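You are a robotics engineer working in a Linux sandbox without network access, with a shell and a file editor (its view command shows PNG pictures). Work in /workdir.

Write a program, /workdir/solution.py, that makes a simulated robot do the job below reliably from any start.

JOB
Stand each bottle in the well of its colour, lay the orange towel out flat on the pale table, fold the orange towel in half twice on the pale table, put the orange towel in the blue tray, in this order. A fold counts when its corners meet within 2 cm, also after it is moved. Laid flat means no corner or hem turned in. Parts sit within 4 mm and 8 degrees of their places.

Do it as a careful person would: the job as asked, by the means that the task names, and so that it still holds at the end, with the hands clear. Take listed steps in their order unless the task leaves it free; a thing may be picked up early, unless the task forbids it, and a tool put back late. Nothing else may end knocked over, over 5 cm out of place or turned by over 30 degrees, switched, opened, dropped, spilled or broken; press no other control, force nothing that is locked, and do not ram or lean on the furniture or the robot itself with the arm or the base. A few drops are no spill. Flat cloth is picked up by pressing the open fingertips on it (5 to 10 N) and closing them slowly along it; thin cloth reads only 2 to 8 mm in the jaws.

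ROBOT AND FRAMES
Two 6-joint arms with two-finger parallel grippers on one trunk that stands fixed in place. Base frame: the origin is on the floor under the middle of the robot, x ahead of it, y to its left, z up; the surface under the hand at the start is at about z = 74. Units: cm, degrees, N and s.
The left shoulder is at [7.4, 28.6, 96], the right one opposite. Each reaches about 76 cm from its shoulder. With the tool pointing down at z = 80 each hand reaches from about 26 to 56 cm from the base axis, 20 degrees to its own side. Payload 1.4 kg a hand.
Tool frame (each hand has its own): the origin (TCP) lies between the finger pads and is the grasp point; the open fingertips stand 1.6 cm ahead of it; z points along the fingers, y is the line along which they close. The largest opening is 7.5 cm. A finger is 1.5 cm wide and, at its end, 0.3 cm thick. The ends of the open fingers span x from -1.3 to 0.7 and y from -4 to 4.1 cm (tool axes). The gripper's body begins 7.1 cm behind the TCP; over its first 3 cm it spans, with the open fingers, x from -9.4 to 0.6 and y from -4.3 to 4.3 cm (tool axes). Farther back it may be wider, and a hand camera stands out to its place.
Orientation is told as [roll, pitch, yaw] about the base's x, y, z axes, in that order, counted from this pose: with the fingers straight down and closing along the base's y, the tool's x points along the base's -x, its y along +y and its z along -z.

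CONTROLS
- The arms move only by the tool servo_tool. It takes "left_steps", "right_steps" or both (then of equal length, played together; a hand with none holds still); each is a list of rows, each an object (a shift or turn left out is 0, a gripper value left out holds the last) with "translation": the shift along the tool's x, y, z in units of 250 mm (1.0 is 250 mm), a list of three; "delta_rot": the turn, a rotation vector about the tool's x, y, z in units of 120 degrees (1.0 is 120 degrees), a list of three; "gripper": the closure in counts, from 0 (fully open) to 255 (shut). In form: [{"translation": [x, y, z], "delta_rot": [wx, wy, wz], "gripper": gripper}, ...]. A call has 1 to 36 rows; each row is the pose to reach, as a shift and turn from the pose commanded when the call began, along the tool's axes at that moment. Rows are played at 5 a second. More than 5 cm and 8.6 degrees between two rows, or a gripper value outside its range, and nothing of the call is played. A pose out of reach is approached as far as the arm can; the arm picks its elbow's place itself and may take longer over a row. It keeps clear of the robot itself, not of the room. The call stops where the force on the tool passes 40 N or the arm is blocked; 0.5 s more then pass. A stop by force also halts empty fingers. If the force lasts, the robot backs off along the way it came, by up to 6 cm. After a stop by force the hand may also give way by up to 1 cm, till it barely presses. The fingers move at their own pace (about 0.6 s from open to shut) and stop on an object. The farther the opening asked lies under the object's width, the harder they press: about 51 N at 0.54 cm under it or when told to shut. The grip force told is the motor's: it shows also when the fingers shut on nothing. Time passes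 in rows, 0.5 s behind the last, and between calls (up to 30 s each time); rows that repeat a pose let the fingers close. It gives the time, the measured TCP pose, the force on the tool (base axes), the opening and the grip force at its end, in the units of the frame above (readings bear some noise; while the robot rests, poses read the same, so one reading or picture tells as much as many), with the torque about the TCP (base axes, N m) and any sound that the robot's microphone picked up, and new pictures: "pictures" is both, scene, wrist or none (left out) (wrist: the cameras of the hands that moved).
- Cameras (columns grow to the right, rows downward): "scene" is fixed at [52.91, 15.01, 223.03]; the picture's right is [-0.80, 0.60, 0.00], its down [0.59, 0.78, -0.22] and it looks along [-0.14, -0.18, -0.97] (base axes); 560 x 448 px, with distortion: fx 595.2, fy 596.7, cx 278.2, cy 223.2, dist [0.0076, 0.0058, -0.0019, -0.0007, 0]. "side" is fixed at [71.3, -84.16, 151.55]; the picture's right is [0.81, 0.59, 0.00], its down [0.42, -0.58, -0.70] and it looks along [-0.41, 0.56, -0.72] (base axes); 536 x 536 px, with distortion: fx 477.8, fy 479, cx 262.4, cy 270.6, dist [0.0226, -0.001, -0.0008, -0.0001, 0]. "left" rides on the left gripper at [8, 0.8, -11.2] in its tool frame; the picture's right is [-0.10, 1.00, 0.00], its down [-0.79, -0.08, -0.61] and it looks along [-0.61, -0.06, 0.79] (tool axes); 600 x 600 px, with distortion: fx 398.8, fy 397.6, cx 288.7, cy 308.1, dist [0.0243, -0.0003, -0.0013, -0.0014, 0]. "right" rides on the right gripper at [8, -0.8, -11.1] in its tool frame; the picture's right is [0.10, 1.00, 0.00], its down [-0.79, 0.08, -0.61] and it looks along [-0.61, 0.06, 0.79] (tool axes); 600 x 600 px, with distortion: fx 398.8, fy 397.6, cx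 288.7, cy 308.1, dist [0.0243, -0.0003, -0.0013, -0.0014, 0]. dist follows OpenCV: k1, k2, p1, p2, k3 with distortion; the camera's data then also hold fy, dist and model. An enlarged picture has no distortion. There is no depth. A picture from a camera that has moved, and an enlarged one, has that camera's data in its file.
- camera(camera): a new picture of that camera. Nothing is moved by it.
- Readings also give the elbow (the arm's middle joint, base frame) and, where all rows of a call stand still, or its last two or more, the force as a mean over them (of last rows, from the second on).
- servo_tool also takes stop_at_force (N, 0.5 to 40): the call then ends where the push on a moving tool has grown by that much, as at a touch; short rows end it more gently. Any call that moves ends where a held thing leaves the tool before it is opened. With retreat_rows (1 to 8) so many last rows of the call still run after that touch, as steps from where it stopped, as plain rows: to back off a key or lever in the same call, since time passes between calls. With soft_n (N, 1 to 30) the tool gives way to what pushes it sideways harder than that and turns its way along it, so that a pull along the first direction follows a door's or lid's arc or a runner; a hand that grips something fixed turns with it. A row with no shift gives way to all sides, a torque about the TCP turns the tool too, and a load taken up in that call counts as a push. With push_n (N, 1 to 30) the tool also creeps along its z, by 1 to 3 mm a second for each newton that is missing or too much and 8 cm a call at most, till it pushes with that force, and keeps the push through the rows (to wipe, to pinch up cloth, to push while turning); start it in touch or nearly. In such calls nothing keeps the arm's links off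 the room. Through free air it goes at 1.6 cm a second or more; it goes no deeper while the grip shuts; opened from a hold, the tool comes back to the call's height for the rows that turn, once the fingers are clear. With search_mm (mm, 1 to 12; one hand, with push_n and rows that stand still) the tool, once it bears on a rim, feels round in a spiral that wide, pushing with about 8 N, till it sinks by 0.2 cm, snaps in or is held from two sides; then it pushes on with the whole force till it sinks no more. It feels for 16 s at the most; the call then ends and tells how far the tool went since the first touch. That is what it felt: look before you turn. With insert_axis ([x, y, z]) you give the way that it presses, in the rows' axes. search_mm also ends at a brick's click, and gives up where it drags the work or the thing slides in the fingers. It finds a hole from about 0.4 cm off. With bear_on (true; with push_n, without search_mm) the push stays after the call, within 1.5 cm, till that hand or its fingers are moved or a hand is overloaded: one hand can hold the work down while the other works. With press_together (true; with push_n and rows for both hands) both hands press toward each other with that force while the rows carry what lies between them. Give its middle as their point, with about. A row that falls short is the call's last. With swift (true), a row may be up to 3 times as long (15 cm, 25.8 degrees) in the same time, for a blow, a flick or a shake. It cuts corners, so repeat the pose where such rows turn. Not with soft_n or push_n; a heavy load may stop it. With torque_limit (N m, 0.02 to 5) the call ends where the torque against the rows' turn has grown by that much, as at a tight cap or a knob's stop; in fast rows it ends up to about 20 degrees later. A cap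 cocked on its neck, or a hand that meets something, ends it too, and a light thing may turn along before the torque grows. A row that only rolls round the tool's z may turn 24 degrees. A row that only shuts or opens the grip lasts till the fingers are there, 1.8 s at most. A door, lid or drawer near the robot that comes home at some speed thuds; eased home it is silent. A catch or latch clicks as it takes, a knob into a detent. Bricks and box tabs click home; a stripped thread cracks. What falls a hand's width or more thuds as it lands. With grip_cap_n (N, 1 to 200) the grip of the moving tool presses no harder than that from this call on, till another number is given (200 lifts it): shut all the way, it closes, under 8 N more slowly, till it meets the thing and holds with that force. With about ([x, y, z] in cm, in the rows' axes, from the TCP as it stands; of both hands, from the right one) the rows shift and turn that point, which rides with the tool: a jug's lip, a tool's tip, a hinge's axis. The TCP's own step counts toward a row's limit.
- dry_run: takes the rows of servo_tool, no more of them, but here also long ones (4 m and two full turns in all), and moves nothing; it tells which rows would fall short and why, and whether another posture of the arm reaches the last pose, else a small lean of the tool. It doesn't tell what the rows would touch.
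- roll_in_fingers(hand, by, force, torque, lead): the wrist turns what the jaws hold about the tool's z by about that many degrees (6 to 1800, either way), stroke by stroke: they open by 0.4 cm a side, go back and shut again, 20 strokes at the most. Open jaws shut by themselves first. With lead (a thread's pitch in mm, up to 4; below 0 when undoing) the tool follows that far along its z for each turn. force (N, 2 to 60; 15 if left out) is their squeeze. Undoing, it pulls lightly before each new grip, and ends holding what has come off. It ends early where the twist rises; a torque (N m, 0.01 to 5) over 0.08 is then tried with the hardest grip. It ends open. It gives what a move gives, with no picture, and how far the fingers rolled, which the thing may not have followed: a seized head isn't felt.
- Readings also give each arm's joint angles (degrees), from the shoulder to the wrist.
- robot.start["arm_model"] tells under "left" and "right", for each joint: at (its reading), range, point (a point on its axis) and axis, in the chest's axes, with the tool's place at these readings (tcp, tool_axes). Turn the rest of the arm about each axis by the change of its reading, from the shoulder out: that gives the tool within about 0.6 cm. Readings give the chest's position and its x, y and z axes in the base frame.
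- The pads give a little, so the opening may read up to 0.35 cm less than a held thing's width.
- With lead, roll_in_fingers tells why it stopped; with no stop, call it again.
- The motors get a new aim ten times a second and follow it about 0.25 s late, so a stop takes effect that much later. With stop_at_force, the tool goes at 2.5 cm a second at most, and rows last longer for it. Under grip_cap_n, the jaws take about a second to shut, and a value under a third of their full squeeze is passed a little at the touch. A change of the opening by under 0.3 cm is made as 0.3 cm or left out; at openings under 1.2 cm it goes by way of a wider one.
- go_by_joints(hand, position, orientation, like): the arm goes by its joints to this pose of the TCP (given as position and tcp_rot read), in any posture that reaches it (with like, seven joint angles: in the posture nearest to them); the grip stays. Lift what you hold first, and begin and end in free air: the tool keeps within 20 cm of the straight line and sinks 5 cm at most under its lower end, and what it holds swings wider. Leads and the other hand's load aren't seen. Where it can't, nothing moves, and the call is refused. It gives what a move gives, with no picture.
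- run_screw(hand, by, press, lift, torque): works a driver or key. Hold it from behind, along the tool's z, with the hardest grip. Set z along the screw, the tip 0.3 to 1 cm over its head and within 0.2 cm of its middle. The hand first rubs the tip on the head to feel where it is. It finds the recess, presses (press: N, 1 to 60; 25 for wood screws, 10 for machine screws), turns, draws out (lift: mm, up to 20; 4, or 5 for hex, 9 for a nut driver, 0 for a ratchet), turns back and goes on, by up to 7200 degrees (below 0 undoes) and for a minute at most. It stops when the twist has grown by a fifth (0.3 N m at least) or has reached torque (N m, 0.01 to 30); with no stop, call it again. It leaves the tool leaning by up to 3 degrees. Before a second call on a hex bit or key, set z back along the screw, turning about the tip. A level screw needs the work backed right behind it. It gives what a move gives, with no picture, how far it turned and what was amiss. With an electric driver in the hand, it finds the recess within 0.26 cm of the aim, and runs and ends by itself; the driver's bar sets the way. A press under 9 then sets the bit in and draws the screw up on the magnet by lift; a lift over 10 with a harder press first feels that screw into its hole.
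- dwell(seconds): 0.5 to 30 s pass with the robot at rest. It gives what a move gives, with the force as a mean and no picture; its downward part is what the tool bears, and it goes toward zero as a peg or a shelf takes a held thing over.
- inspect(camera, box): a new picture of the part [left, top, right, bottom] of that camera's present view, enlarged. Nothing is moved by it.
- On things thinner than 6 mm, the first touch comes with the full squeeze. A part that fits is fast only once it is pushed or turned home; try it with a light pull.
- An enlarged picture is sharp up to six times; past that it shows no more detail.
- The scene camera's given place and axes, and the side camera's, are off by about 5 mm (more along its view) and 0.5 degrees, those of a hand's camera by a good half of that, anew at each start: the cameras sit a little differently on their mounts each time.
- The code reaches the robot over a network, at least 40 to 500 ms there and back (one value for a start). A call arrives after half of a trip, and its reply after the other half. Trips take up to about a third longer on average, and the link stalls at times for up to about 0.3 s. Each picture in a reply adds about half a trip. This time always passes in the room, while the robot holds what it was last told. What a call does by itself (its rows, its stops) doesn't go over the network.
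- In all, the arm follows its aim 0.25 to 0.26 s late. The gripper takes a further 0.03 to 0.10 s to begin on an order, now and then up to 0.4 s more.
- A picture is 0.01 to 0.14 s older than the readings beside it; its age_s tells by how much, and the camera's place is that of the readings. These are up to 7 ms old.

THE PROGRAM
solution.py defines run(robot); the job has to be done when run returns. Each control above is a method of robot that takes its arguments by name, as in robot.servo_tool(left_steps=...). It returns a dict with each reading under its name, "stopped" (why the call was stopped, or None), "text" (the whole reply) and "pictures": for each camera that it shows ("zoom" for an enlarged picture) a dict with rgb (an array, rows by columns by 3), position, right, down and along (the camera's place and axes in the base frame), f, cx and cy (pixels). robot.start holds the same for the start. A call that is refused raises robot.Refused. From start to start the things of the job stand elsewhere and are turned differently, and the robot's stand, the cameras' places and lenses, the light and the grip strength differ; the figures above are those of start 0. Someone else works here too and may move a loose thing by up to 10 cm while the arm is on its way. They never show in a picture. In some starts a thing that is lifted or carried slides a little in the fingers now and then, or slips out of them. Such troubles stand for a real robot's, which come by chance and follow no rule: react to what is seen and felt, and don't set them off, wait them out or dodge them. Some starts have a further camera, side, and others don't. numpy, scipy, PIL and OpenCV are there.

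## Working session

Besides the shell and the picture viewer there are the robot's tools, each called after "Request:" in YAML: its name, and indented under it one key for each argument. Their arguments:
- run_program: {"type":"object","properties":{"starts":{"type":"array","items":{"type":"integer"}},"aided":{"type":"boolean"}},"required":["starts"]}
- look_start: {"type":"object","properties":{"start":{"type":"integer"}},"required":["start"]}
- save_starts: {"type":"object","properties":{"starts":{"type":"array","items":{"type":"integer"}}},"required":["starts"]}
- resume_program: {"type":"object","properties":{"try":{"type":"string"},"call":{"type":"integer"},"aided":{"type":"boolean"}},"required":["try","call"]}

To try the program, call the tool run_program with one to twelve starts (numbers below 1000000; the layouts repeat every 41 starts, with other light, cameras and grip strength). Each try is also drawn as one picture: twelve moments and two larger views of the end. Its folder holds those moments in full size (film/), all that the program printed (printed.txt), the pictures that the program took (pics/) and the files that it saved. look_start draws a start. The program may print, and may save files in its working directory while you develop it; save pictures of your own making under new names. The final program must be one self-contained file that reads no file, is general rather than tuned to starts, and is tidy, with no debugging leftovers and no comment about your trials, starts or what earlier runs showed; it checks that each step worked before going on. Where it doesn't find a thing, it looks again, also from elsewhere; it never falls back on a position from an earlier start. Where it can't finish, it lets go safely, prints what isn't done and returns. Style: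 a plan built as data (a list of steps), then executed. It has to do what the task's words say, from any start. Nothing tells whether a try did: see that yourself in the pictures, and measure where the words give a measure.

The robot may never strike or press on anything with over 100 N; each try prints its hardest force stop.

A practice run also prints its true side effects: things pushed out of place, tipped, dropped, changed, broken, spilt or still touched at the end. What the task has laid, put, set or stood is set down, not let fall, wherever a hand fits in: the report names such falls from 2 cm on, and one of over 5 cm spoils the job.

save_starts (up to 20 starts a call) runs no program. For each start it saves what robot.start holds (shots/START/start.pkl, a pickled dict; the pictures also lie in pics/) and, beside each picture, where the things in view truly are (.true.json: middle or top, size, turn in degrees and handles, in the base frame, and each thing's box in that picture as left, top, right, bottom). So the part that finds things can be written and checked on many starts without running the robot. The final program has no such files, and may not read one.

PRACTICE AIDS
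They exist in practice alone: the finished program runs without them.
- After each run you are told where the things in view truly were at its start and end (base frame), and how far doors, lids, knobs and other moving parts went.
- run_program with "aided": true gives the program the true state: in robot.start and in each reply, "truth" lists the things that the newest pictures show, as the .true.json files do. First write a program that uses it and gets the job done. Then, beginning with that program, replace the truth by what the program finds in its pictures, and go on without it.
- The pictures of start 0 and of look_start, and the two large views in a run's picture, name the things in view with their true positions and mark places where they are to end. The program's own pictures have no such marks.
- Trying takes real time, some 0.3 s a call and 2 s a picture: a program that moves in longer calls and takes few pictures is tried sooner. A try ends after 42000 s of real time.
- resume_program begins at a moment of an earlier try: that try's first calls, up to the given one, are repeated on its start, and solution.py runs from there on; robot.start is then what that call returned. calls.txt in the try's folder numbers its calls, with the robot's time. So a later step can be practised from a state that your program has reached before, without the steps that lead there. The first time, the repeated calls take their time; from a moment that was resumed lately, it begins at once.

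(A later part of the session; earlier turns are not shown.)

```bash
cd /workdir; cp solution.py dev/solution_063.py; cp -r src src_bak063; nproc; cat > solution.py <<'E'
import time
def run(robot):
    print("begin", time.time())
    robot.dwell(seconds=8)
    print("end", time.time())
E
```

```text
2
```

Request:
resume_program:
  try: "063_start3"
  call: 1

```text
start 3: the program ran to its end; ended at 10 s after 1 calls; force stops 0; side effects: none; picture: runs/064_start3/film.png
truly, at the start (base frame, cm): white bottle holder middle [40.6, 24.0, 76.3], turned -78.0 degrees; green treatment bottle middle [36.4, 7.2, 78.9], turned 128.0 degrees; blue treatment bottle middle [28.3, 33.6, 75.4], turned -8.0 degrees; yellow treatment bottle middle [28.9, 14.8, 78.9], turned 100.0 degrees; purple treatment bottle middle [42.7, 7.7, 78.9], turned 132.0 degrees; red treatment bottle middle [30.5, 21.4, 78.9], turned -98.0 degrees; orange towel middle [38.9, -24.3, 76.2], its own corners [[48.3, -25.7, 74.3], [42.6, -15.4, 74.3], [36.8, -11.0, 74.3], [25.9, -32.5, 74.5]], 29% lying open; pale table top [55.0, -34.3, 74.0], turned 90.0 degrees; towel tray top [47.6, -54.4, 74.4], turned -116.0 degrees; small project board middle [35.2, 15.5, 74.4], turned -98.0 degrees; blue tray middle [47.6, -54.4, 75.7], turned -116.0 degrees
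truly, at the end (base frame, cm): white bottle holder middle [40.6, 24.0, 76.3], turned -78.0 degrees; green treatment bottle middle [36.4, 7.2, 78.9], turned 128.0 degrees; blue treatment bottle middle [28.3, 33.6, 75.4], turned -8.0 degrees; yellow treatment bottle middle [28.9, 14.8, 78.9], turned 100.0 degrees; purple treatment bottle middle [42.7, 7.7, 78.9], turned 132.0 degrees; red treatment bottle middle [30.5, 21.4, 78.9], turned -98.0 degrees; orange towel middle [38.9, -24.3, 76.2], its own corners [[48.3, -25.7, 74.3], [42.6, -15.4, 74.3], [36.8, -11.0, 74.3], [25.9, -32.5, 74.5]], 29% lying open; pale table top [55.0, -34.3, 74.0], turned 90.0 degrees; towel tray top [47.6, -54.4, 74.4], turned -116.0 degrees; small project board middle [35.2, 15.5, 74.4], turned -98.0 degrees; blue tray middle [47.6, -54.4, 75.7], turned -116.0 degrees
begin 1798817920.0785012
end 1798817924.4464405
```

Request:
resume_program:
  try: "063_start8"
  call: 1

```text
start 8: the program ran to its end; ended at 9 s after 1 calls; force stops 0; side effects: none; picture: runs/065_start8/film.png
truly, at the start (base frame, cm): white bottle holder middle [43.4, 14.4, 76.3], turned -99.0 degrees; green treatment bottle middle [36.2, 22.9, 78.9], turned 105.0 degrees; blue treatment bottle middle [37.6, 31.4, 78.9], turned -88.0 degrees; yellow treatment bottle middle [29.0, 16.8, 78.9], turned -7.0 degrees; purple treatment bottle middle [23.5, 23.7, 75.4], turned 92.0 degrees; red treatment bottle middle [35.4, 15.6, 78.9], turned -86.0 degrees; orange towel middle [44.4, -10.0, 76.3], its own corners [[53.4, -10.1, 74.3], [48.8, 0.3, 74.3], [39.0, 0.8, 79.1], [34.8, -20.7, 74.4]], 28% lying open; pale table top [55.0, -29.2, 74.0], turned 90.0 degrees; towel tray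 top [39.1, -41.8, 74.4], turned -73.0 degrees; small project board middle [37.0, 21.6, 74.4], turned -96.0 degrees; blue tray middle [39.1, -41.8, 75.7], turned -73.0 degrees
truly, at the end (base frame, cm): white bottle holder middle [43.4, 14.4, 76.3], turned -99.0 degrees; green treatment bottle middle [36.2, 22.9, 78.9], turned 105.0 degrees; blue treatment bottle middle [37.6, 31.4, 78.9], turned -88.0 degrees; yellow treatment bottle middle [29.0, 16.8, 78.9], turned -7.0 degrees; purple treatment bottle middle [23.5, 23.7, 75.4], turned 92.0 degrees; red treatment bottle middle [35.4, 15.6, 78.9], turned -86.0 degrees; orange towel middle [44.4, -10.0, 76.3], its own corners [[53.4, -10.1, 74.3], [48.8, 0.3, 74.3], [39.0, 0.8, 79.1], [34.8, -20.7, 74.4]], 28% lying open; pale table top [55.0, -29.2, 74.0], turned 90.0 degrees; towel tray top [39.1, -41.8, 74.4], turned -73.0 degrees; small project board middle [37.0, 21.6, 74.4], turned -96.0 degrees; blue tray middle [39.1, -41.8, 75.7], turned -73.0 degrees
begin 1798817944.9494095
end 1798817949.2223344
```

```bash
cd /workdir; for s in 4 5 16 21 22 25; do echo == $s; grep -E "STEP|TROUBLE|MISHAP|LAID|span|TOWEL|\] tip|caught|take edge|slide" runs/063_start$s/log.txt | sed 's/np.float64//g; s/TRUE.*//; s/array//g' | cut -c1-170; done
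```

```text
== 4
[0 0s] STEP calibrate the arms and the cameras 1
[21 23s] STEP find the bottles' holder 1
[24 27s] STEP find the towel and the tray 1
[27 33s] TOWEL area 393.21 at [ 46.18 -20.02] 18.25 sides [17.4  15.92 19.63 14.95] ragged 4.91 flaws [0.3, 14.1, 9.5, 11.4, 29.4, 30.7, 12.8, 3.7, 6.6, 7.6]
[27 33s] STEP lay the towel out flat 1
[27 33s] tip right [ 41.21 -27.68  75.4 ] 16 0.0
[45 75s] caught 44.78 0.27 
[58 98s] tip left [49.62 -6.7  75.4 ] -168 6.31
[70 122s] MISHAP out of reach
[73 124s] MISHAP out of reach
[76 127s] MISHAP out of reach
[76 127s] TROUBLE out of reach
[82 132s] TROUBLE out of reach
[84 134s] TROUBLE out of reach
[86 136s] TROUBLE out of reach
[86 136s] STEP lay the towel out flat 2
[86 136s] tip right [ 32.79 -12.31  75.4 ] 108 0.0
[105 178s] caught 41.13 0.09 
[117 200s] tip left [47.   -6.64 75.4 ] 174 inf
[117 200s] tip left [47.17 -9.17 75.4 ] -122 1.72
[133 237s] caught 48.95 0.34 
[145 261s] tip right [ 31.34 -19.17  75.4 ] 45 0.06
[152 277s] span 17 23.33
[160 293s] LAID shake_out
[163 299s] TOWEL area 703.03 at [ 48.81 -12.43] -3.82 sides [14.01 36.94 25.79 30.64] ragged 2.66 flaws [0.2, 1.3, 31.7, 8.6, 27.9, 6.7]
[163 299s] STEP lay the towel out flat 3
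== 5
[0 0s] STEP calibrate the arms and the cameras 1
[21 28s] STEP find the bottles' holder 1
[24 34s] STEP find the towel and the tray 1
[27 40s] TOWEL area 363.45 at [ 42.76 -14.44] -3.8 sides [22.44 15.92 19.56 11.88] ragged 4.85 flaws [0.3, 14.2, 61.5, 32.0, 12.1, 11.3, 3.5, 8.2]
[27 40s] STEP make room for the towel 1
[37 59s] TOWEL area 363.51 at [ 42.77 -14.46] -3.87 sides [22.41 15.92 19.5  11.95] ragged 4.86 flaws [0.3, 14.6, 57.8, 33.9, 10.8, 3.7, 8.1]
[37 59s] STEP lay the towel out flat 1
[37 59s] tip right [ 37.06 -24.25  75.4 ] 20 0.0
[55 109s] caught 49.67 0.16 
[68 137s] tip left [ 33.69 -10.84  75.4 ] -49 0.6
[75 156s] span 18.28 25.59
[82 172s] LAID shake_out
[85 177s] TOWEL area 1031.76 at [ 47.44 -21.34] 8.65 sides [28.32 34.23 29.58 35.86] ragged 0.89 flaws [0.2, 0.2, 0.2, 0.3]
[85 177s] STEP lay the towel out flat 2
[85 177s] take edge inf {'left': ((59.0), ([-0.14, -0.28, -0.95])), 'right': ((127.0), ([ 0.37, -0.46, -0.81]))}
[85 177s] TROUBLE the towel's corners are out of reach
[88 179s] TOWEL area 1031.77 at [ 47.5  -21.37] 8.64 sides [28.51 34.07 29.58 35.87] ragged 0.91 flaws [0.2, 0.3, 0.2, 0.3]
[88 179s] STEP lay the towel out flat 3
[88 179s] slide ((5, 11), (5, -11)) 0 0.7 {'left': (([60.  , 54.71]), ([0.26, 0.  ])), 'right': (([90.  , 84.71]), ([ 0.  , -0.26]))}
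[97 202s] TOWEL area 1023.14 at [ 46.7  -19.46] 2.8 sides [29.26 33.83 29.6  35.1 ] ragged 0.54 flaws [0.2, 0.2, 0.4, 0.3]
[97 202s] STEP lay the towel out flat 4
[97 202s] take edge 1.74 {'left': ((58.0), ([-0.09, -0.19, -0.98])), 'right': ((-50.0), ([ 0.09, -0.06, -0.99]))}
[116 246s] LAID draw_out
[119 250s] TOWEL area 1290.3 at [ 43.17 -17.79] 4.16 sides [28.9  43.26 29.61 43.11] ragged 0.8 flaws [0.5, 0.2, 0.5, 3.9]
[119 250s] STEP lay the towel out flat 5
[119 250s] take edge 6.59 {'left': ((53.0), ([-0.22, -0.34, -0.91])), 'right': ((-50.0), ([-0.11,  0.18, -0.98]))}
[136 289s] LAID shake_out
[139 294s] TOWEL area 1074.99 at [ 49.17 -17.72] 5.4 sides [29.13 35.53 29.37 35.86] ragged 0.62 flaws [0.6, 0.2, 0.1, 0.4]
[139 294s] STEP lay the towel out flat 6
== 16
[0 0s] STEP calibrate the arms and the cameras 1
[21 29s] STEP find the bottles' holder 1
[24 33s] STEP find the towel and the tray 1
[27 41s] TOWEL area 353.74 at [42.02 -6.41] 14.64 sides [19.22 18.98 15.24 16.03] ragged 5.06 flaws [58.1, 34.8, 23.8, 2.5, 215.3, 16.4, 51.9, 49.3, 4.9, 23.2, 8.6]
[27 41s] STEP lay the towel out flat 1
[27 41s] tip right [ 45.02 -12.87  75.4 ] -176 1.0
[50 96s] caught 29.0 0.39 
[63 122s] tip left [49.2  -8.97 75.4 ] -175 8.02
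[69 137s] MISHAP the left hand holds no cloth
[69 137s] TROUBLE the left hand holds no cloth
[74 143s] TOWEL area 347.22 at [38.52 -9.63] -7.83 sides [20.48 34.77  0.7  27.62] ragged 4.74 flaws [19.8, 66.0, 1.0, 6.8, 22.4, 2.2]
[74 143s] STEP lay the towel out flat 2
[74 143s] tip left [29.13 -4.56 75.4 ] -78 0.36
[94 187s] caught 35.21 3.13 
[107 218s] caught 34.34 0.28 
[123 257s] tip right [ 48.96 -20.1   75.4 ] -161 1.82
== 21
[0 0s] STEP calibrate the arms and the cameras 1
[21 24s] STEP find the bottles' holder 1
[24 29s] STEP find the towel and the tray 1
[26 29s] TOWEL area 401.46 at [ 33.15 -16.18] -11.99 sides [19.52 17.84 19.68 14.52] ragged 4.31 flaws [0.4, 4.6, 3.7, 45.1, 44.4, 23.4, 91.1, 47.1, 4.0, 217.6, 2.8, 14.0
[26 29s] STEP make room for the towel 1
[37 51s] TOWEL area 401.56 at [ 33.25 -16.02] -12.87 sides [20.14 17.83 19.87 13.76] ragged 6.69 flaws [0.3, 4.7, 4.1, 209.2, 27.6, 87.9, 47.0, 4.5, 27.8, 17.5, 2.9, 14.3
[37 51s] STEP lay the towel out flat 1
[37 51s] tip right [ 25.6  -24.16  75.4 ] -1 inf
[37 51s] tip right [ 26.25 -23.33  75.4 ] 38 1.12
[55 92s] caught 44.6 0.26 
[68 115s] tip left [ 48.8  -11.48  75.4 ] -150 7.31
[85 151s] caught 51.8 0.26 
[97 176s] tip right [ 39.33 -24.93  75.4 ] 52 0.0
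[104 193s] span 18.3 24.15
[111 208s] LAID shake_out
[114 212s] TOWEL area 372.61 at [ 58.   -21.09] -15.9 sides [30.8  14.02 24.74  9.81] ragged 3.56 flaws [2.7, 7.9, 15.6, 8.2, 16.4]
[114 212s] STEP lay the towel out flat 2
[114 212s] tip right [ 51.98 -33.53  75.4 ] 57 inf
[114 212s] tip right [ 51.94 -32.82  75.4 ] 92 0.2
[133 259s] caught 40.86 0.26 
[145 286s] tip left [51.54 -9.39 75.4 ] 176 inf
[145 286s] tip left [ 51.79 -12.52  75.4 ] -119 6.27
== 22
[0 0s] STEP calibrate the arms and the cameras 1
[21 25s] STEP find the bottles' holder 1
[24 29s] STEP find the towel and the tray 1
[27 37s] TOWEL area 347.43 at [ 41.55 -11.96] 12.08 sides [23.41 19.25 15.48 14.96] ragged 3.61 flaws [16.9, 53.9, 4.5, 7.0, 22.2, 94.8, 28.0, 49.3, 3.8, 15.0, 2.9, 84.2,
[27 37s] STEP lay the towel out flat 1
[27 37s] tip right [ 36.15 -23.52  75.4 ] 9 0.0
[45 80s] caught 48.4 0.19 
[58 106s] tip left [28.76 -6.77 75.4 ] -42 1.44
[65 125s] span 18.03 25.72
[74 143s] LAID shake_out
[77 148s] TOWEL area 1027.25 at [ 49.06 -18.76] 4.69 sides [29.62 31.09 30.1  35.94] ragged 3.19 flaws [0.0, 1.7, 1.9, 3.7, 0.3]
[77 148s] STEP lay the towel out flat 2
[77 148s] take edge inf {'left': ((56.0), ([-0.09, -0.19, -0.98])), 'right': ((124.0), ([ 0.35, -0.47, -0.81]))}
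[77 148s] TROUBLE the towel's corners are out of reach
[80 151s] TOWEL area 1027.02 at [ 49.02 -18.81] 4.32 sides [29.4  31.06 30.16 36.13] ragged 3.29 flaws [0.1, 1.6, 1.9, 4.4, 0.2]
[80 151s] STEP lay the towel out flat 3
[80 151s] slide ((5, 11), (5, -11)) 0 0.25 {'left': (([-15.  , -21.51]), ([-0.26,  0.  ])), 'right': (([15.  ,  8.49]), ([0., 0.]))}
[89 168s] TOWEL area 1008.82 at [ 46.59 -15.43] -2.18 sides [29.27 30.81 29.92 35.66] ragged 2.84 flaws [0.1, 1.6, 1.8, 2.6, 0.3]
[89 168s] STEP lay the towel out flat 4
[89 168s] take edge 2.49 {'left': ((-126.0), ([-0.16, -0.27, -0.95])), 'right': ((-53.0), ([ 0.02,  0.02, -1.  ]))}
[103 197s] TROUBLE stopped in row 15 (left hand): the held thing left the tool; the commanded pose is now the measured one
[110 207s] TOWEL area 913.39 at [ 57.37 -14.37] 2.28 sides [32.08 34.21 29.54 22.94] ragged 4.04 flaws [0.5, 1.0, 0.4, 5.9, 12.7]
[110 207s] STEP lay the towel out flat 5
[110 207s] tip left [ 41.73 -28.82  75.4 ] 55 inf
[110 207s] tip left [ 40.79 -27.9   75.4 ] 102 inf
[110 207s] tip left [ 42.8  -29.08  75.4 ] 11 inf
[110 207s] tip left [ 42.67 -27.26  75.4 ] 108 inf
[110 207s] tip left [ 42.47 -26.56  75.4 ] 12 inf
[110 207s] tip right [ 41.73 -28.82  75.4 ] 55 0.53
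[127 248s] caught 44.16 0.25 
[139 271s] tip left [49.56 -7.64 75.4 ] -169 6.52
== 25
[0 0s] STEP calibrate the arms and the cameras 1
[21 23s] STEP find the bottles' holder 1
[24 27s] STEP find the towel and the tray 1
[27 34s] TOWEL area 360.82 at [ 32.69 -14.9 ] 33.21 sides [17.26 20.36 16.01 17.2 ] ragged 7.3 flaws [23.7, 3.9, 15.8, 4.7, 63.0, 101.7, 6.2, 3.9, 71.5, 25.1, 2.0, 30.4, 
[27 34s] STEP lay the towel out flat 1
[27 34s] tip right [ 27.64 -24.23  75.4 ] 96 inf
[27 34s] tip right [ 24.5 -25.3  75.4] 165 0.04
[47 78s] caught 37.02 0.22 
[61 104s] tip left [48.56 -4.92 75.4 ] -165 3.41
[78 139s] caught 50.06 0.28 
[89 160s] tip right [ 33.06 -14.78  75.4 ] 59 0.0
[96 177s] span 17 24.25
[104 193s] LAID shake_out
[107 198s] TOWEL area 952.32 at [ 49.06 -11.78] 3.55 sides [29.49 32.09 29.14 32.54] ragged 0.77 flaws [0.2, 0.1, 0.9, 0.0]
[107 198s] STEP lay the towel out flat 2
[107 198s] take edge 2.6 {'left': ((58.0), ([-0.03, -0.1 , -0.99])), 'right': ((-50.0), ([ 0.09, -0.06, -0.99]))}
[118 217s] TROUBLE stopped in row 9 (left hand): the held thing left the tool; the commanded pose is now the measured one
[126 234s] TOWEL area 406.67 at [ 46.14 -16.17] -20.8 sides [17.52 23.01 28.96 14.16] ragged 3.54 flaws [4.1, 1.4, 1.1, 4.8, 2.2]
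[126 234s] STEP lay the towel out flat 3
[126 234s] tip right [ 37.41 -18.42  75.4 ] -13 0.71
```

```bash
cd /workdir; python3 dev/s2.py 10 200 063_start4:27:163 063_start21:37:146 063_start25:27:130 -- scene side; sed -n '/\[58 98s\] tip/,/\[86 136s\] STEP/p' runs/063_start4/log.txt | cut -c1-250 | head -50
```

```text
34
[58 98s] tip left [49.62 -6.7  75.4 ] -168 6.31
[59 101s]    mv l tip [52.8  -6.24 89.49] err [0.34 0.02 0.11] 0.45 F [-3.   2.2 -0.7] w 6.26   
[60 102s]    mv l tip [52.83 -6.31 80.43] err [0.08 0.12 0.13] 0.22 F [-4.7  3.   1. ] w 6.26   
[61 104s]    mv l tip [52.75 -6.42 75.54] err [0.   0.   0.24] 0.21 F [ 2.6 -0.9  0.5] w 6.26   
[62 107s]    mv l tip [50.88 -7.9  74.99] err [ 1.14 -0.87  0.15] 4.04 F [4.9 1.1 8.4] w 0.48 {'push_n': 6, 'insert_axis': [0.6626186732948626, 0.13917310096006547, 0.7359125911207905]}  
[64 110s]    mv l tip [49.53 -7.11 76.93] err [-1.3   0.73 -1.5 ] 0.55 F [ 0.3  0.  -0.6] w 0.48   
[64 110s]   carry [('l', array([ 38.  ,  -6.88, 108.97]), array([-15.,   0., -15.]))] 0.72
[64 110s]   carry [('l', array([ 38.  ,  -6.88, 141.  ]), array([-15.,   0., -30.]))] 1.48
[65 115s]    mv l tip [ 37.41  -6.93 140.56] err [-0.59 -0.06 -0.43] 0.25 F [-1.5  1.6 -4.4] w 0.44   
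[65 115s] level pose right [37.41 -6.93 91.56] 70.0 72.0 0.0 0.7
[66 118s]    mv r tip [ 32.82 -19.63  95.23] err [ 0.01 -0.06  0.08] 0.75 F [ 0.1 -1.3  0.3] w 7.5   
[67 118s] lowest [ -5.56   0.71 -50.13] 0.02 [ 0.13  0.99 -0.03]
[67 118s]       TRUE [ 41.   -3.8 116.8  37.1  -8.1 140.6  36.4 -15.2 101.1  32.9  -0.1  90.3] top 141.0 open 0.14 gaps03,12,01,23 [ 8.91  7.13  5.81 15.5 ]
[67 118s] level pose right [31.85 -6.22 90.43] 30.0 59.0 0.0 2.91
[68 120s]    mv r tip [ 24.01 -14.62  94.27] err [ 4.31 -2.04  0.77] 11.74 F [-0.1 -0.1  1.8] w 7.5   ["right hand out of reach, approached as far as the arm can: row 5 (row 5: the arm would meet the robot's body; short by 1.9 cm and 5.0 degrees)"]
[69 121s]    mv r tip [ 24.   -14.61  94.26] err [ 4.3  -2.03  0.76] 11.74 F [1.5 1.2 1.5] w 7.5   ["right hand out of reach, approached as far as the arm can: row 1 (row 1: the arm would meet the robot's body; short by 0.9 cm and 3.0 degrees)"]
[70 122s]    mv r tip [ 24.   -14.61  94.25] err [ 4.3  -2.03  0.75] 11.74 F [0.3 0.8 1.1] w 7.5   ["right hand out of reach, approached as far as the arm can: row 1 (row 1: the arm would meet the robot's body; short by 1.0 cm and 3.0 degrees)"]
[70 122s] MISHAP out of reach
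[71 123s]    mv r tip [ 24.   -14.61  94.24] err [ 0.08 34.89 -3.98] 101.92 F [0.7 0.1 1. ] w 7.5   ["right hand out of reach, approached as far as the arm can: row 1 (row 1: the arm would meet the robot's body; short by 2.4 cm and 8.0 degrees)"]
[72 124s]    mv r tip [ 24.   -14.61  94.24] err [ 0.08 34.89 -3.98] 101.92 F [0.9 0.4 1. ] w 7.5   ["right hand out of reach, approached as far as the arm can: row 1 (row 1: the arm would meet the robot's body; short by 2.4 cm and 8.0 degrees)"]
[73 124s]    mv r tip [ 24.   -14.61  94.23] err [ 0.08 34.89 -3.99] 101.92 F [-0.1  0.7  1.4] w 7.5   ["right hand out of reach, approached as far as the arm can: row 1 (row 1: the arm would meet the robot's body; short by 2.3 cm and 8.0 degrees)"]
[73 124s] MISHAP out of reach
[74 125s]    mv r tip [ 24.   -14.61  94.22] err [ 0.08 34.89 -4.  ] 101.88 F [0.7 0.9 0.7] w 7.5   ["right hand out of reach, approached as far as the arm can: row 1 (row 1: the arm would meet the robot's body; short by 2.2 cm and 8.0 degrees)"]
[75 126s]    mv r tip [ 23.99 -14.61  94.22] err [ 0.07 34.89 -4.  ] 101.94 F [ 0.5 -0.4  1.5] w 7.5   ["right hand out of reach, approached as far as the arm can: row 1 (row 1: the arm would meet the robot's body; short by 2.3 cm and 8.0 degrees)"]
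[76 127s]    mv r tip [ 23.99 -14.61  94.24] err [ 0.07 34.89 -3.98] 101.94 F [-0.2  0.9  1.3] w 7.5   ["right hand out of reach, approached as far as the arm can: row 1 (row 1: the arm would meet the robot's body; short by 2.3 cm and 8.0 degrees)"]
[76 127s] MISHAP out of reach
[76 127s] TROUBLE out of reach
[77 128s]    mv r tip [ 23.96 -14.66  94.15] err [-0.02 -0.04 -0.09] 0.32 F [ 0.6 -0.2  0.5] w 5.0   
[78 128s]    mv r tip [ 24.01 -14.71  94.07] err [ 0.1  34.8  -4.14] 101.73 F [-0.9 -0.1 -0.3] w 5.0   ["right hand out of reach, approached as far as the arm can: row 1 (row 1: the arm would meet the robot's body; short by 1.3 cm and 6.0 degrees)"]
[79 129s]    mv r tip [ 24.   -14.71  94.07] err [ 0.09 34.8  -4.14] 101.73 F [-0.3  0.1  1.1] w 5.0   ["right hand out of reach, approached as far as the arm can: row 1 (row 1: the arm would meet the robot's body; short by 1.5 cm and 6.0 degrees)"]
[80 130s]    mv r tip [ 24.   -14.71  94.07] err [ 0.09 34.8  -4.14] 101.73 F [-0.6  0.8  0.7] w 5.0   ["right hand out of reach, approached as far as the arm can: row 1 (row 1: the arm would meet the robot's body; short by 1.5 cm and 6.0 degrees)"]
[81 131s]    mv l tip [ 37.39  -6.79 140.94] err [-0.02  0.14  0.37] 0.54 F [-0.4  1.4 -1.5] w 4.98   
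[81 131s]    mv r tip [ 24.   -14.71  94.07] err [0. 0. 0.] 0.01 F [0.7 0.1 0. ] w 5.0   
[82 132s]    mv l tip [ 36.58  -8.14 138.24] err [ 27.33 -11.41  38.67] 88.7 F [ 1.2 -3.4  4.4] w 4.98   ["right hand out of reach, approached as far as the arm can: row 1 (row 1: the arm would meet the robot's body; short by 1.5 cm and 6.0 degrees)"
[82 132s]    mv r tip [ 24.   -14.71  94.07] err [16.92 41.09 -4.14] 135.91 F [-0.2  0.2 -0.1] w 5.0   ["right hand out of reach, approached as far as the arm can: row 1 (row 1: the arm would meet the robot's body; short by 1.5 cm and 6.0 degrees)"]
[82 132s] TROUBLE out of reach
[83 133s]    mv l tip [ 36.62  -8.18 138.13] err [ 0.04 -0.04 -0.11] 0.12 F [ 1.2 -2.6  1.9] w 4.98   
[83 133s]    mv r tip [ 24.   -14.71  94.07] err [0. 0. 0.] 0.01 F [ 0.1 -0.6  0.1] w 5.0   
[84 134s]    mv l tip [ 35.55  -9.2  135.81] err [ 26.34 -12.44  36.35] 85.21 F [ 1.9 -3.3  4. ] w 4.98   ["right hand out of reach, approached as far as the arm can: row 1 (row 1: the arm would meet the robot's body; short by 1.4 cm and 6.0 degrees)
[84 134s]    mv r tip [ 24.   -14.71  94.07] err [16.92 41.09 -4.14] 135.91 F [-0.2  0.8  0.2] w 5.0   ["right hand out of reach, approached as far as the arm can: row 1 (row 1: the arm would meet the robot's body; short by 1.4 cm and 6.0 degrees)"]
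[84 134s] TROUBLE out of reach
[85 135s]    mv l tip [ 35.53  -9.32 135.7 ] err [-0.02 -0.12 -0.11] 0.14 F [ 1.4 -2.   2.1] w 4.98   
[85 135s]    mv r tip [ 24.   -14.71  94.07] err [0. 0. 0.] 0.01 F [ 0.2 -0.3  0.6] w 5.0   
[86 136s]    mv l tip [ 34.43 -10.12 133.36] err [ 25.27 -13.33  34.01] 81.35 F [-0.2 -2.6  1.9] w 4.98   ["right hand out of reach, approached as far as the arm can: row 1 (row 1: the arm would meet the robot's body; short by 1.4 cm and 6.0 degrees)
[86 136s]    mv r tip [ 24.   -14.71  94.07] err [16.92 41.09 -4.14] 135.91 F [-0.3  0.5 -0.1] w 5.0   ["right hand out of reach, approached as far as the arm can: row 1 (row 1: the arm would meet the robot's body; short by 1.4 cm and 6.0 degrees)"]
[86 136s] TROUBLE out of reach
[86 136s] STEP lay the towel out flat 2
```

View /workdir/viz/a.jpg

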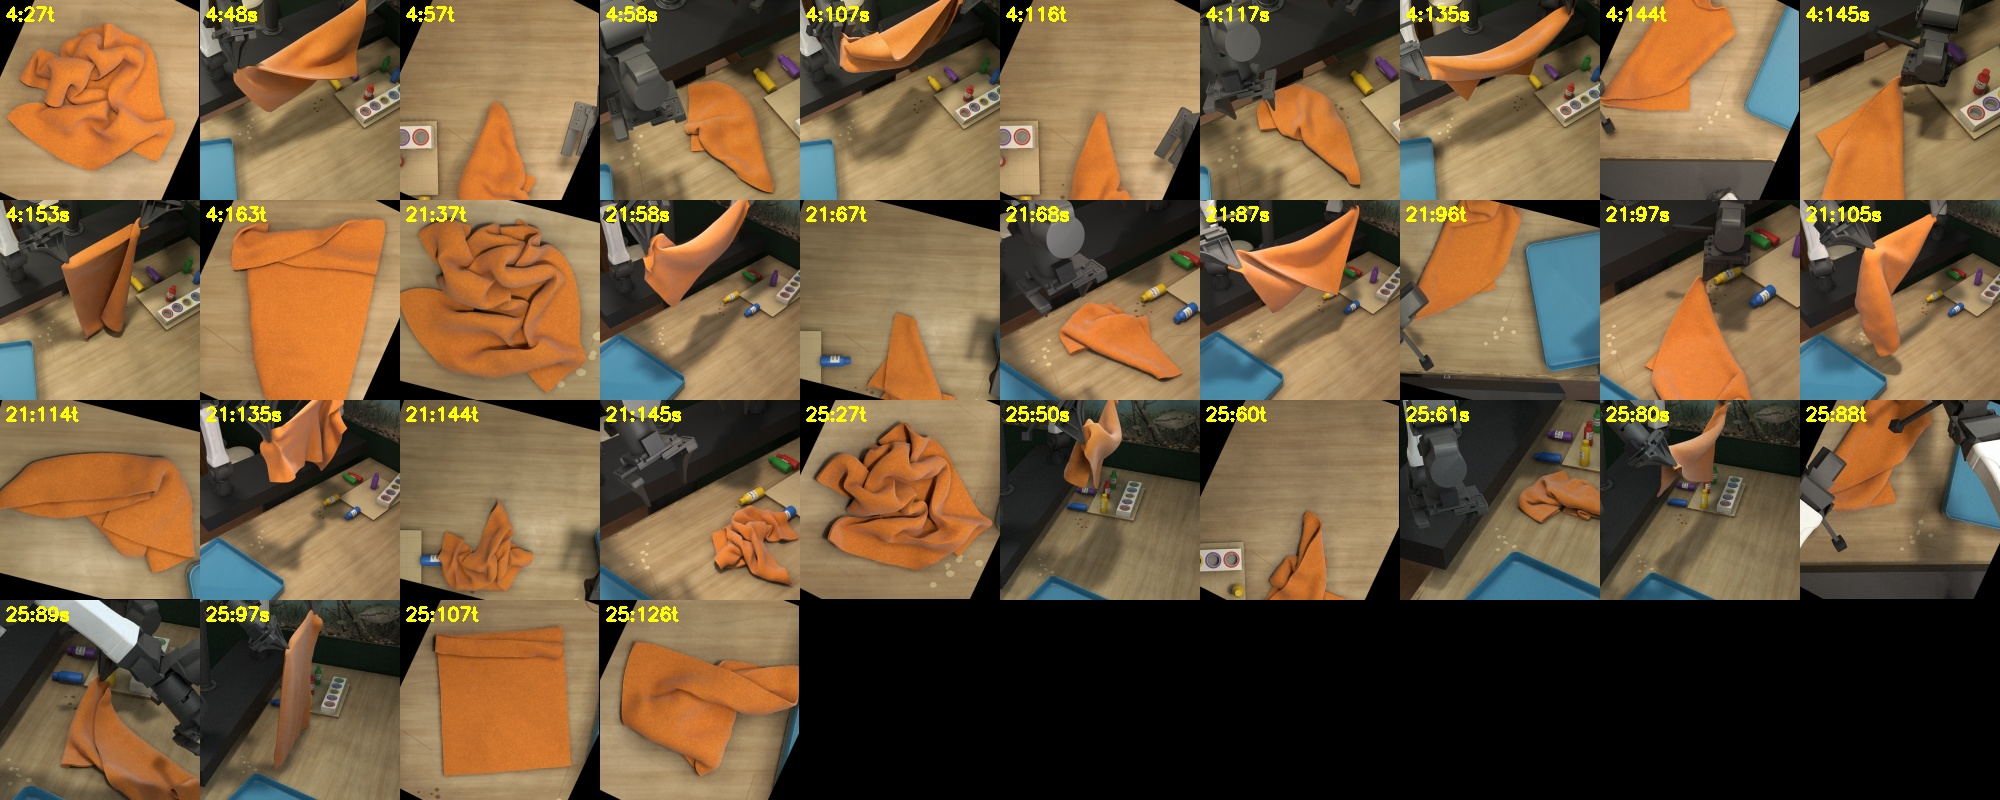

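```bash
cd /workdir; cat src/p2_reach.py; sed -n '/^class Arm/,$p' src/p1_base.py
```

```text
# ---------------------------------------------------------------- reaching past things

Box = namedtuple("Box", "pose half rounding")


def ball(centre, radius):
    return Box(Pose(centre, np.eye(3)), np.zeros(3), radius)


def box_distance(box, points):
    over = np.abs(local(box.pose, points)) - box.half
    return norm(np.maximum(over, 0)) + np.minimum(over.max(-1), 0) - box.rounding


# The plate that bears the arms, the mast between them, and the unseen corner behind the left one.
OWN_BODY = [Box(frame([0, 0, 82.5], 0), np.array([16.7, 60, 3.7]), 0),
            Box(frame([-6, 0, 125], 0), np.array([4, 3, 40]), 2),
            Box(frame([-20, 46, 120], 0), np.array([20, 6, 30]), 0)]
ARM_RADIUS = 4.6
# Distance from the fingertip, and the finger's breadth and thickness there.
FINGER_SHAPE = [(0.15, 1.5, 0.3), (1, 1.9, 0.45), (2, 2.4, 0.7), (3, 3.5, 1), (4, 4.8, 1.4),
                (5.5, 7, 2.2)]
# Balls (x, y, z, radius) for the gripper's body, its motor, the wrist and the camera.
HAND_BULK = ([(x, y, -7.4, 1.5) for x in (-0.8, -4.4, -8) for y in (-3.1, 0, 3.1)]
             + [(-4.4, 0, -11.5, 3.3), (*WRIST, 3.5), (4, 0, -11.5, 1.5), (8.9, 0, -12.3, 2.3)])
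# A few large balls for the room that the hands leave each other.
HAND_ROOM = [(0, 0, -1, 3.5), (-4.8, 0, -7.5, 8.3), (*WRIST, 4), (8.9, 0, -12.3, 4.2)]


def hand_balls(opening=None):
    """Balls that stand for a hand; without an opening, for shut fingers and only coarsely."""
    if opening is None:
        return [(0, 0, 0.6, 1), (-1, 0, -3, 2.2)] + HAND_BULK
    return [(0.7 - thick / 2 - share * (broad - thick), side * (opening + thick) / 2,
             FINGERTIP[2] - back, thick / 2) for back, broad, thick in FINGER_SHAPE
            for share in (0, 0.5, 1) for side in (-1, 1)] + HAND_BULK


def arm_balls(hand, poses, balls):
    """Centres and radii of a hand's balls in these poses, and of seven more for the forearm."""
    balls = np.array(balls, float)
    elbow, end, motor, _ = skeleton(hand, inverse(hand, poses))
    centres = poses.p[..., None, :] + balls[:, :3] @ np.swapaxes(poses.R, -1, -2)
    return (np.concatenate([centres, motor[..., None, :], np.linspace(end, elbow, 6, axis=-2)], -2),
            np.r_[balls[:, 3], [3.8] * 7])


def clearance(hand, poses, obstacles, opening=None, other=None):
    """For each pose, the least gap to the table, the obstacles, the robot and the other hand."""
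    centres, radii = arm_balls(hand, poses, hand_balls(opening))
    gaps = [box_distance(box, centres) - radii for box in OWN_BODY + obstacles]
    gaps.append((centres[..., 2] - TABLE_Z - radii)[..., -7 - len(HAND_BULK):])
    near = centres[..., :-7, :] - shoulder(hand)
    for link in (centres[..., -1:, :] - shoulder(hand), -10 * UP):
        share = np.clip((near * link).sum(-1) / (link * link).sum(-1), 0, 1)
        gaps.append(norm(near - share[..., None] * link) - ARM_RADIUS - radii[:-7])
    if other is not None:
        centres, radii = arm_balls(hand, poses, HAND_ROOM)
        others, sizes = arm_balls(opposite(hand), other, HAND_ROOM)
        gaps.append((norm(centres[..., None, :] - others) - sizes).min(-1) - radii)
    return np.min([gap.min(-1) for gap in gaps], axis=0)


def opposite(hand):
    return "right" if hand == "left" else "left"


def tightness(gap):
    return np.where(gap > 0.15, 5 * np.clip(1 - gap / 2.5, 0, 1) ** 2, np.inf)


def awkwardness(rig, hand, poses, obstacles, opening=None, other=None):
    """A cost for each pose that rises near obstacles and the joints' ends, to infinity."""
    slack = rig.arms[hand].slack(poses)
    cost = np.where(slack > 1.5, 4 * np.clip(1 - slack / 14, 0, 1) ** 2, np.inf)
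    fit = np.isfinite(cost)
    if fit.any():
        cost[fit] += tightness(clearance(hand, chosen(poses, fit), obstacles, opening, other))
    return cost


def swing(hand, a, b, count):
    """Waypoints from pose a to pose b, with all joints turning evenly."""
    return [forward(hand, q)
            for q in np.linspace(inverse(hand, a), inverse(hand, b), count + 1)[1:]]


def route(rig, hand, goal, obstacles):
    """Six waypoints that take a raised hand to a raised goal, clear of the obstacles."""
    arm = rig.arms[hand]
    straight = arm.between(arm.aim, goal, np.arange(1, 7) / 6)
    ends = inverse(hand, stacked([arm.aim, goal]))
    ways = [swing(hand, arm.aim, goal, 6), [chosen(straight, k) for k in range(6)]]
    for facing in (-20 * HANDS[hand], ends[:, 0].mean()):
        ahead = forward(hand, [facing, 12, 96, 62, 0, ends[:, 5].mean()])
        ways.append(swing(hand, arm.aim, ahead, 3) + swing(hand, ahead, goal, 3))

    def risk(way):
        poses = stacked([pose for a, b in zip([arm.aim] + way, way) for pose in swing(hand, a, b, 2)])
        room = np.minimum(clearance(hand, poses, obstacles, arm.opening),
                          3 + poses.p[:, 2] - min(arm.aim.p[2], goal.p[2], TRAVEL_Z + 3))
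        return round(np.sum(np.maximum(1.5 - room, 0) ** 3))

    return min(ways, key=risk)


def approach(rig, goals, obstacles, **options):
    """Take raised hands to raised goals: together, or else one after the other."""
    def ways(hands):
        return {hand: route(rig, hand, goals[hand], obstacles) for hand in hands}

    def astray(hand):
        return norm(rig.arms[hand].pose.p - goals[hand].p) > 2

    stopped = rig.move(ways(goals), **options)
    if stopped == OUT_OF_REACH:
        for hand in (*goals, *goals):
            stopped = rig.move(ways([hand]), **options)
    for hand in filter(astray, goals):
        stopped = stopped or rig.move({hand: [goals[hand]]}, **options)
    if stopped or any(map(astray, goals)):
        raise Trouble(stopped or "the arms are in each other's way")


def descend(rig, hand, goal, tolerance):
    """Ease a hand straight down to its goal."""
    above = rig.arms[hand].pose.p[2] - goal.p[2]
    if above > 2:
        rig.go(hand, *(shifted(goal, z * UP) for z in (0.6 * above, 1.2, 0)))
    rig.settle(hand, goal, tolerance)


def raise_hands(rig, obstacles, hands=tuple(HANDS)):
    """Draw low hands up to the height at which they pass over everything."""
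    ways = {}
    for hand in hands:
        arm = rig.arms[hand]
        rise = TRAVEL_Z - placed(arm.aim, FINGERTIP)[2]
        if rise > 1:
            shift = at_height(combinations((-6, -3, 0, 3, 6), (-6, -3, 0, 3, 6)).T, rise)
            turns = np.tile(arm.aim.R, (len(shift), 1, 1))
            cost = norm(shift[:, :2]) + sum(np.minimum(awkwardness(
                rig, hand, Pose(arm.aim.p + share * shift, turns), obstacles, arm.opening), 30)
                for share in (0.3, 0.6, 1))
            ways[hand] = [shifted(arm.aim, shift[cost.argmin()])]
    if ways and rig.move(ways):
        for hand, way in ways.items():
            rig.move({hand: way})


# Joint angles that hold an arm over the robot's own plate, or folded back behind it.
RESTING = {
    "left": [(-60, -3, 103, 70, 0, 0), (-85, -3, 103, 70, 0, 0), (-6, -55, 135, -60, 0, 0)],
    "right": [(-50, -3, 103, 70, 0, 0), (-90, -3, 103, 70, 0, 0), (-115, -3, 103, 70, 0, 0)],
}


def make_way(rig, hand, obstacles):
    """Rest a raised hand on its own side, unless it is there already."""
    if HANDS[hand] * rig.arms[hand].pose.p[1] < 25:
        rest = max(RESTING[hand], key=lambda q: -abs(q[0] - 40 * HANDS[hand]))
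        approach(rig, {hand: forward(hand, rest)}, obstacles)


def hidden_by(hand, pose, eye, points):
    """Which points an arm in this pose hides from the eye."""
    centres, radii = arm_balls(hand, pose, hand_balls())
    centres = np.vstack([centres, np.linspace(centres[-1], shoulder(hand), 6)]) - eye
    widths = np.arcsin(np.minimum((np.r_[radii, [ARM_RADIUS] * 6] + 1.5) / norm(centres), 1))
    return (unit(points - eye) @ unit(centres).T > np.cos(widths)).any(-1)


def behind_arms(rig, points):
    return np.any([hidden_by(hand, arm.pose, rig.scene.pose.p, points)
                   for hand, arm in rig.arms.items()], axis=0)


def clear_view(rig, points, obstacles, hands=tuple(HANDS)):
    """Rest those arms that hide any of these points from the scene camera; they must be raised."""
    ways = {}
    for hand in hands:
        now = inverse(hand, rig.arms[hand].aim)
        best = min([now] + RESTING[hand], key=lambda q: 1e-4 * np.abs(now - q).max()
                   + hidden_by(hand, forward(hand, q), rig.scene.pose.p, points).mean())
        if best is not now:
            ways[hand] = route(rig, hand, forward(hand, best), obstacles)
    if ways:
        rig.travel(ways)


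class Arm:
    """One arm: converts between true poses and those that its motors read and are told."""

    def __init__(self, hand, reading):
        self.hand = hand
        self.errors = USUAL_ERRORS
        self.take(reading)
        self.told = self.read
        view = View.of(reading["pictures"][hand])
        self.mount = Pose(local(self.read, view.pose.p), self.read.R.T @ view.pose.R)
        self.camera = View(view.rgb, view.K, self.mount)

    def take(self, reading):
        self.read = Pose(np.array(reading[self.hand + "_position"], float),
                         turn("xyz", reading[self.hand + "_tcp_rot"]) @ FINGERS_DOWN)
        self.opening = reading[self.hand + "_grip_width"]
        self.force = np.array(reading[self.hand + "_force"], float)

    def truly(self, pose, errors=None):
        q = inverse(self.hand, pose)
        return forward(self.hand, q + joint_errors(q, self.errors if errors is None else errors))

    def joints_for(self, pose):
        q = inverse(self.hand, pose)
        return q - joint_errors(q, self.errors)

    def slack(self, pose):
        return joint_slack(self.joints_for(pose))

    def command(self, pose):
        """The pose to tell the motors so that the tool truly comes to this one, or nearest."""
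        q = self.joints_for(pose)
        bend = max(0, JOINT_RANGE[2, 0] - q[2], (q[3] - q[2] - WRIST_OVER_ELBOW) / 1.5)
        q[1:4] += [-bend / 2, bend, -bend / 2]
        return forward(self.hand, np.clip(q, *(JOINT_RANGE + [0.3, -0.3]).T))

    def camera_pose(self, read, errors):
        tool = self.truly(read, errors)
        return Pose(tool.p + tool.R @ (self.mount.p + errors[10:13]),
                    tool.R @ turn_by(errors[13:16]) @ self.mount.R)

    @property
    def pose(self):
        return self.truly(self.read)

    @property
    def aim(self):
        return self.truly(self.told)

    @property
    def tip(self):
        return placed(self.pose, FINGERTIP)

    def between(self, a, b, fractions):
        """Poses on the way from a to b: straight where the joints allow it."""
        t = np.asarray(fractions)[:, None]
        line = a.p + t * (b.p - a.p)
        straight = Pose(line, a.R @ turn_by(t * turn_vector(a.R.T @ b.R)))
        qa, qb = inverse(self.hand, a), inverse(self.hand, b)
        swung = forward(self.hand, qa + t * (qb - qa))
        least = min(0.2, joint_slack(qa), joint_slack(qb)) - 0.1
        for way in (straight, Pose(line, swung.R)):
            if joint_slack(inverse(self.hand, way)).min() >= least:
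                return way
        return swung


# ---------------------------------------------------------------- pictures

class Grid:
    """A level raster: its rows run along x and its columns along y."""

    def __init__(self, low, high, step):
        self.low, self.step = np.array(low[:2], float), step
        self.shape = tuple(np.ceil((np.array(high[:2]) - self.low) / step).astype(int))

    @classmethod
    def around(cls, centre, radius, step):
        return cls(np.asarray(centre) - radius, np.asarray(centre) + radius, step)

    def point(self, cells, z=TABLE_Z):
        return at_height(self.low + self.step * np.asarray(cells, float), z)

    def points(self, z=TABLE_Z):
        return self.point(np.moveaxis(np.indices(self.shape), 0, -1), z)

    def corners(self, z=TABLE_Z):
        return self.point(np.array([[0, 0], [0, 1], [1, 1], [1, 0]]) * self.shape, z)

    def pixel(self, points):
        return ((np.asarray(points)[..., :2] - self.low) / self.step)[..., ::-1]


class View:
    """A picture freed of distortion, with the pose of its camera."""

    def __init__(self, rgb, K, pose):
        self.rgb, self.K, self.pose = rgb, K, pose
        self.balance = np.ones(3)

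    @classmethod
    def of(cls, picture):
        K = np.array([[picture["f"], 0, picture["cx"]],
                      [0, picture.get("fy", picture["f"]), picture["cy"]], [0, 0, 1]], float)
        rgb = np.ascontiguousarray(picture["rgb"], np.uint8)
        if picture.get("dist") is not None:
            rgb = cv2.undistort(rgb, K, np.array(picture["dist"], float))
        axes = np.array([picture[k] for k in ("right", "down", "along")], float).T
        return cls(rgb, K, Pose(np.array(picture["position"], float), axes))

    def pixel(self, points):
        seen = local(self.pose, np.asarray(points, float)) @ self.K.T
        return seen[..., :2] / np.maximum(seen[..., 2:], 1e-3)

    def ray(self, pixels):
        return at_height(pixels, 1) @ np.linalg.inv(self.K).T @ self.pose.R.T

    def point(self, pixels, z):
        ray = self.ray(pixels)
        return self.pose.p + ray * (z - self.pose.p[2]) / np.minimum(ray[..., 2:], -1e-3)

    def table_points(self):
        return self.point(np.indices(self.rgb.shape[1::-1]).T, TABLE_Z)

    def shows(self, points, border=0):
        px = self.pixel(points)
        return np.all((px >= border) & (px < np.array(self.rgb.shape[1::-1]) - 1 - border), -1)

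    def from_above(self, image, grid, z=TABLE_Z):
        """The image, as it falls on a grid at height z."""
        H = self.K @ self.pose.R.T @ np.c_[[0, grid.step, 0], [grid.step, 0, 0],
                                           grid.point([0, 0], z) - self.pose.p]
        flat = cv2.warpPerspective(image, H, grid.shape[::-1],
                                   flags=cv2.INTER_LINEAR | cv2.WARP_INVERSE_MAP)
        rows, columns = np.ogrid[:grid.shape[0], :grid.shape[1]]
        flat[H[2, 0] * columns + H[2, 1] * rows + H[2, 2] < 1] = 0
        return flat


def sample(image, pixels):
    pixels = np.asarray(pixels, np.float32)
    flat = pixels.reshape(-1, pixels.shape[-2] if pixels.ndim > 1 else 1, 2)
    values = cv2.remap(np.asarray(image, np.float32), flat, None, cv2.INTER_LINEAR)
    return values.reshape(pixels.shape[:-1] + image.shape[2:])


def blurred(image, sigma):
    return cv2.GaussianBlur(np.asarray(image, np.float32), (0, 0), sigma)


def morph(mask, operation, radius):
    disc = cv2.getStructuringElement(cv2.MORPH_ELLIPSE, (2 * radius + 1,) * 2)
    return cv2.morphologyEx(mask.astype(np.uint8), operation, disc) > 0


def hull_mask(shape, pixels):
    mask = np.zeros(shape[:2], np.uint8)
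    corners = np.round(np.clip(pixels, -9000, 9000)).astype(np.int32).reshape(-1, 2)
    return cv2.fillConvexPoly(mask, cv2.convexHull(corners), 1) > 0


def patches(mask, least=1):
    """The connected parts of a mask with at least so many pixels, the largest first."""
    count, labels, stats, _ = cv2.connectedComponentsWithStats(mask.astype(np.uint8))
    areas = stats[:, cv2.CC_STAT_AREA]
    return [labels == k for k in 1 + np.argsort(-areas[1:count])[:12] if areas[k] >= least]


# ---------------------------------------------------------------- the robot

OUT_OF_REACH = "out of reach"


class Rig:
    """The robot's controls in terms of true poses and calibrated views."""

    def __init__(self, robot):
        self.robot = robot
        self.arms = {hand: Arm(hand, robot.start) for hand in HANDS}
        self.scene = View.of(robot.start["pictures"]["scene"])
        self.balance = {camera: np.ones(3) for camera in ("scene", *HANDS)}

    def call(self, control, **arguments):
        try:
            reply = getattr(self.robot, control)(**arguments)
        except self.robot.Refused as refusal:
            raise Trouble(f"{control} was refused: {refusal}") from None
        for arm in self.arms.values():
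            if arm.hand + "_position" in reply:
                arm.take(reply)
        return reply

    def look(self, points):
        """An enlarged scene picture that takes in these points."""
        px = self.scene.pixel(points)
        size = np.array(self.scene.rgb.shape[1::-1])
        span = size * np.clip((np.ptp(px, axis=0) / size).max(), 1 / 6, 1)
        corner = np.clip((px.min(0) + px.max(0) - span) / 2, 0, size - span)
        if span[0] > 0.9 * size[0]:
            picture = self.call("camera", camera="scene")["pictures"]["scene"]
        else:
            box = [int(v) for v in (*corner, *(corner + span))]
            picture = self.call("inspect", camera="scene", box=box)["pictures"]["zoom"]
        view = View.of(picture)
        view.pose, view.balance = self.scene.pose, self.balance["scene"]
        dbg_view(self, view, "scene")  #dbg
        return view

    def look_around(self, centre, radius):
        return self.look(centre + circle(radius))

    def hand_view(self, hand):
        view = View.of(self.call("camera", camera=hand)["pictures"][hand])
        arm = self.arms[hand]
        view.pose, view.balance = arm.camera_pose(arm.read, arm.errors), self.balance[hand]
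        dbg_view(self, view, hand)  #dbg
        return view

    def commands(self, ways, speed):
        """For each hand, the poses to tell it row by row so that it passes its waypoints."""
        rows = {hand: [] for hand in ways}
        now = {hand: self.arms[hand].told for hand in ways}

        def told(hand, goal, count):
            arm = self.arms[hand]
            return arm.between(now[hand], arm.command(goal), np.linspace(0, 1, count + 1))

        def excess(leg):
            angles = norm(turn_vector(leg.R[:-1].transpose(0, 2, 1) @ leg.R[1:]))
            return max(norm(np.diff(leg.p, axis=0)).max() / min(speed / 5, 4.8), angles.max() / 8.3)

        for goals in zip(*ways.values()):
            count = 12
            for attempt in range(6):
                legs = [told(hand, goal, count) for hand, goal in zip(ways, goals)]
                worst = max(map(excess, legs))
                if attempt and worst <= 1:
                    break
                count = max(1, int(np.ceil(count * worst)))
            for hand, leg in zip(ways, legs):
                rows[hand] += [Pose(p, R) for p, R in zip(leg.p[1:], leg.R[1:])]
                now[hand] = rows[hand][-1]
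        return rows

    def steps(self, hand, poses, openings=None):
        origin = self.arms[hand].told
        steps = [{"translation": (local(origin, pose.p) / 25).tolist(),
                  "delta_rot": (turn_vector(origin.R.T @ pose.R) / 120).tolist()} for pose in poses]
        for step, opening in zip(steps, [] if openings is None else openings):
            step["gripper"] = int(round(255 * np.clip(1 - opening / FULL_OPENING, 0, 1)))
        return steps

    def move(self, ways, speed=23.0, opening=None, rest=0, loaded=False, **options):
        """Lead hands through their waypoints together; gives the reason if that was cut short.

        opening is one width for all rows, or a list of widths for the first rows.
        loaded tells that the hands press or pull, and so may rest away from their aim.
        """
        rows = self.commands(ways, speed)
        count = max(len(next(iter(rows.values()))), np.size(opening)) + rest
        rows = {hand: poses + poses[-1:] * (count - len(poses)) for hand, poses in rows.items()}
        if opening is not None:
            opening = np.pad(np.atleast_1d(opening), (0, count), "edge")
        for first in range(0, count, 36):
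            part = slice(first, first + 36)
            widths = None if opening is None else opening[part]
            steps = {hand + "_steps": self.steps(hand, rows[hand][part], widths) for hand in rows}
            reply = self.call("servo_tool", **steps, **options)
            stopped = OUT_OF_REACH if OUT_OF_REACH in reply["text"] else reply["stopped"]
            for hand in rows:
                arm, goal = self.arms[hand], rows[hand][part][-1]
                if norm(arm.read.p - goal.p) > 1.5 and not (stopped or loaded or options):
                    self.call("dwell", seconds=0.8)
                dbg_move(self, hand, goal, reply, options)  #dbg
                missed = (norm(arm.read.p - goal.p) > 0.45
                          or norm(turn_vector(goal.R.T @ arm.read.R)) > 1.5)
                unturned = norm(turn_vector(goal.R.T @ arm.told.R)) < 1
                if stopped or "push_n" in options or missed and not loaded:
                    arm.told = Pose(arm.read.p, goal.R if options and unturned else arm.read.R)
                else:
                    arm.told = goal
            if stopped:
                return stopped
        return None

    def travel(self, ways, **options):
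        """A move that has to run to its end."""
        stopped = self.move(ways, **options)
        if stopped:
            raise Trouble(stopped)

    def go(self, hand, *poses, **options):
        self.travel({hand: poses}, **options)

    def settle(self, hand, goal, tolerance):
        """Make up for what friction and sag leave between a hand and its goal, short of a touch."""
        arm = self.arms[hand]
        for _ in range(4):
            miss, twist = goal.p - arm.pose.p, turn_vector(goal.R @ arm.pose.R.T)
            there = norm(miss * [1, 1, 0.5]) < tolerance and norm(twist) < 12 * tolerance
            if there or miss[2] < -0.25 and arm.force[2] > 5:
                break
            self.go(hand, Pose(arm.aim.p + 0.8 * miss, turn_by(0.6 * twist) @ arm.aim.R))

    def set_jaws(self, hands, opening, **options):
        return self.move({hand: [self.arms[hand].aim] for hand in hands}, opening=opening,
                         **options)

    def allows(self, hand, poses):
        """Whether the robot's own check finds these poses in reach, one after the other."""
        arm = self.arms[hand]
        steps = self.steps(hand, [arm.command(pose) for pose in poses])
        try:
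            text = self.call("dry_run", **{hand + "_steps": steps})["text"]
        except Trouble:
            return False
        dbg("dry run", poses[-1].p, text)  #dbg
        return "fall short" not in text
```

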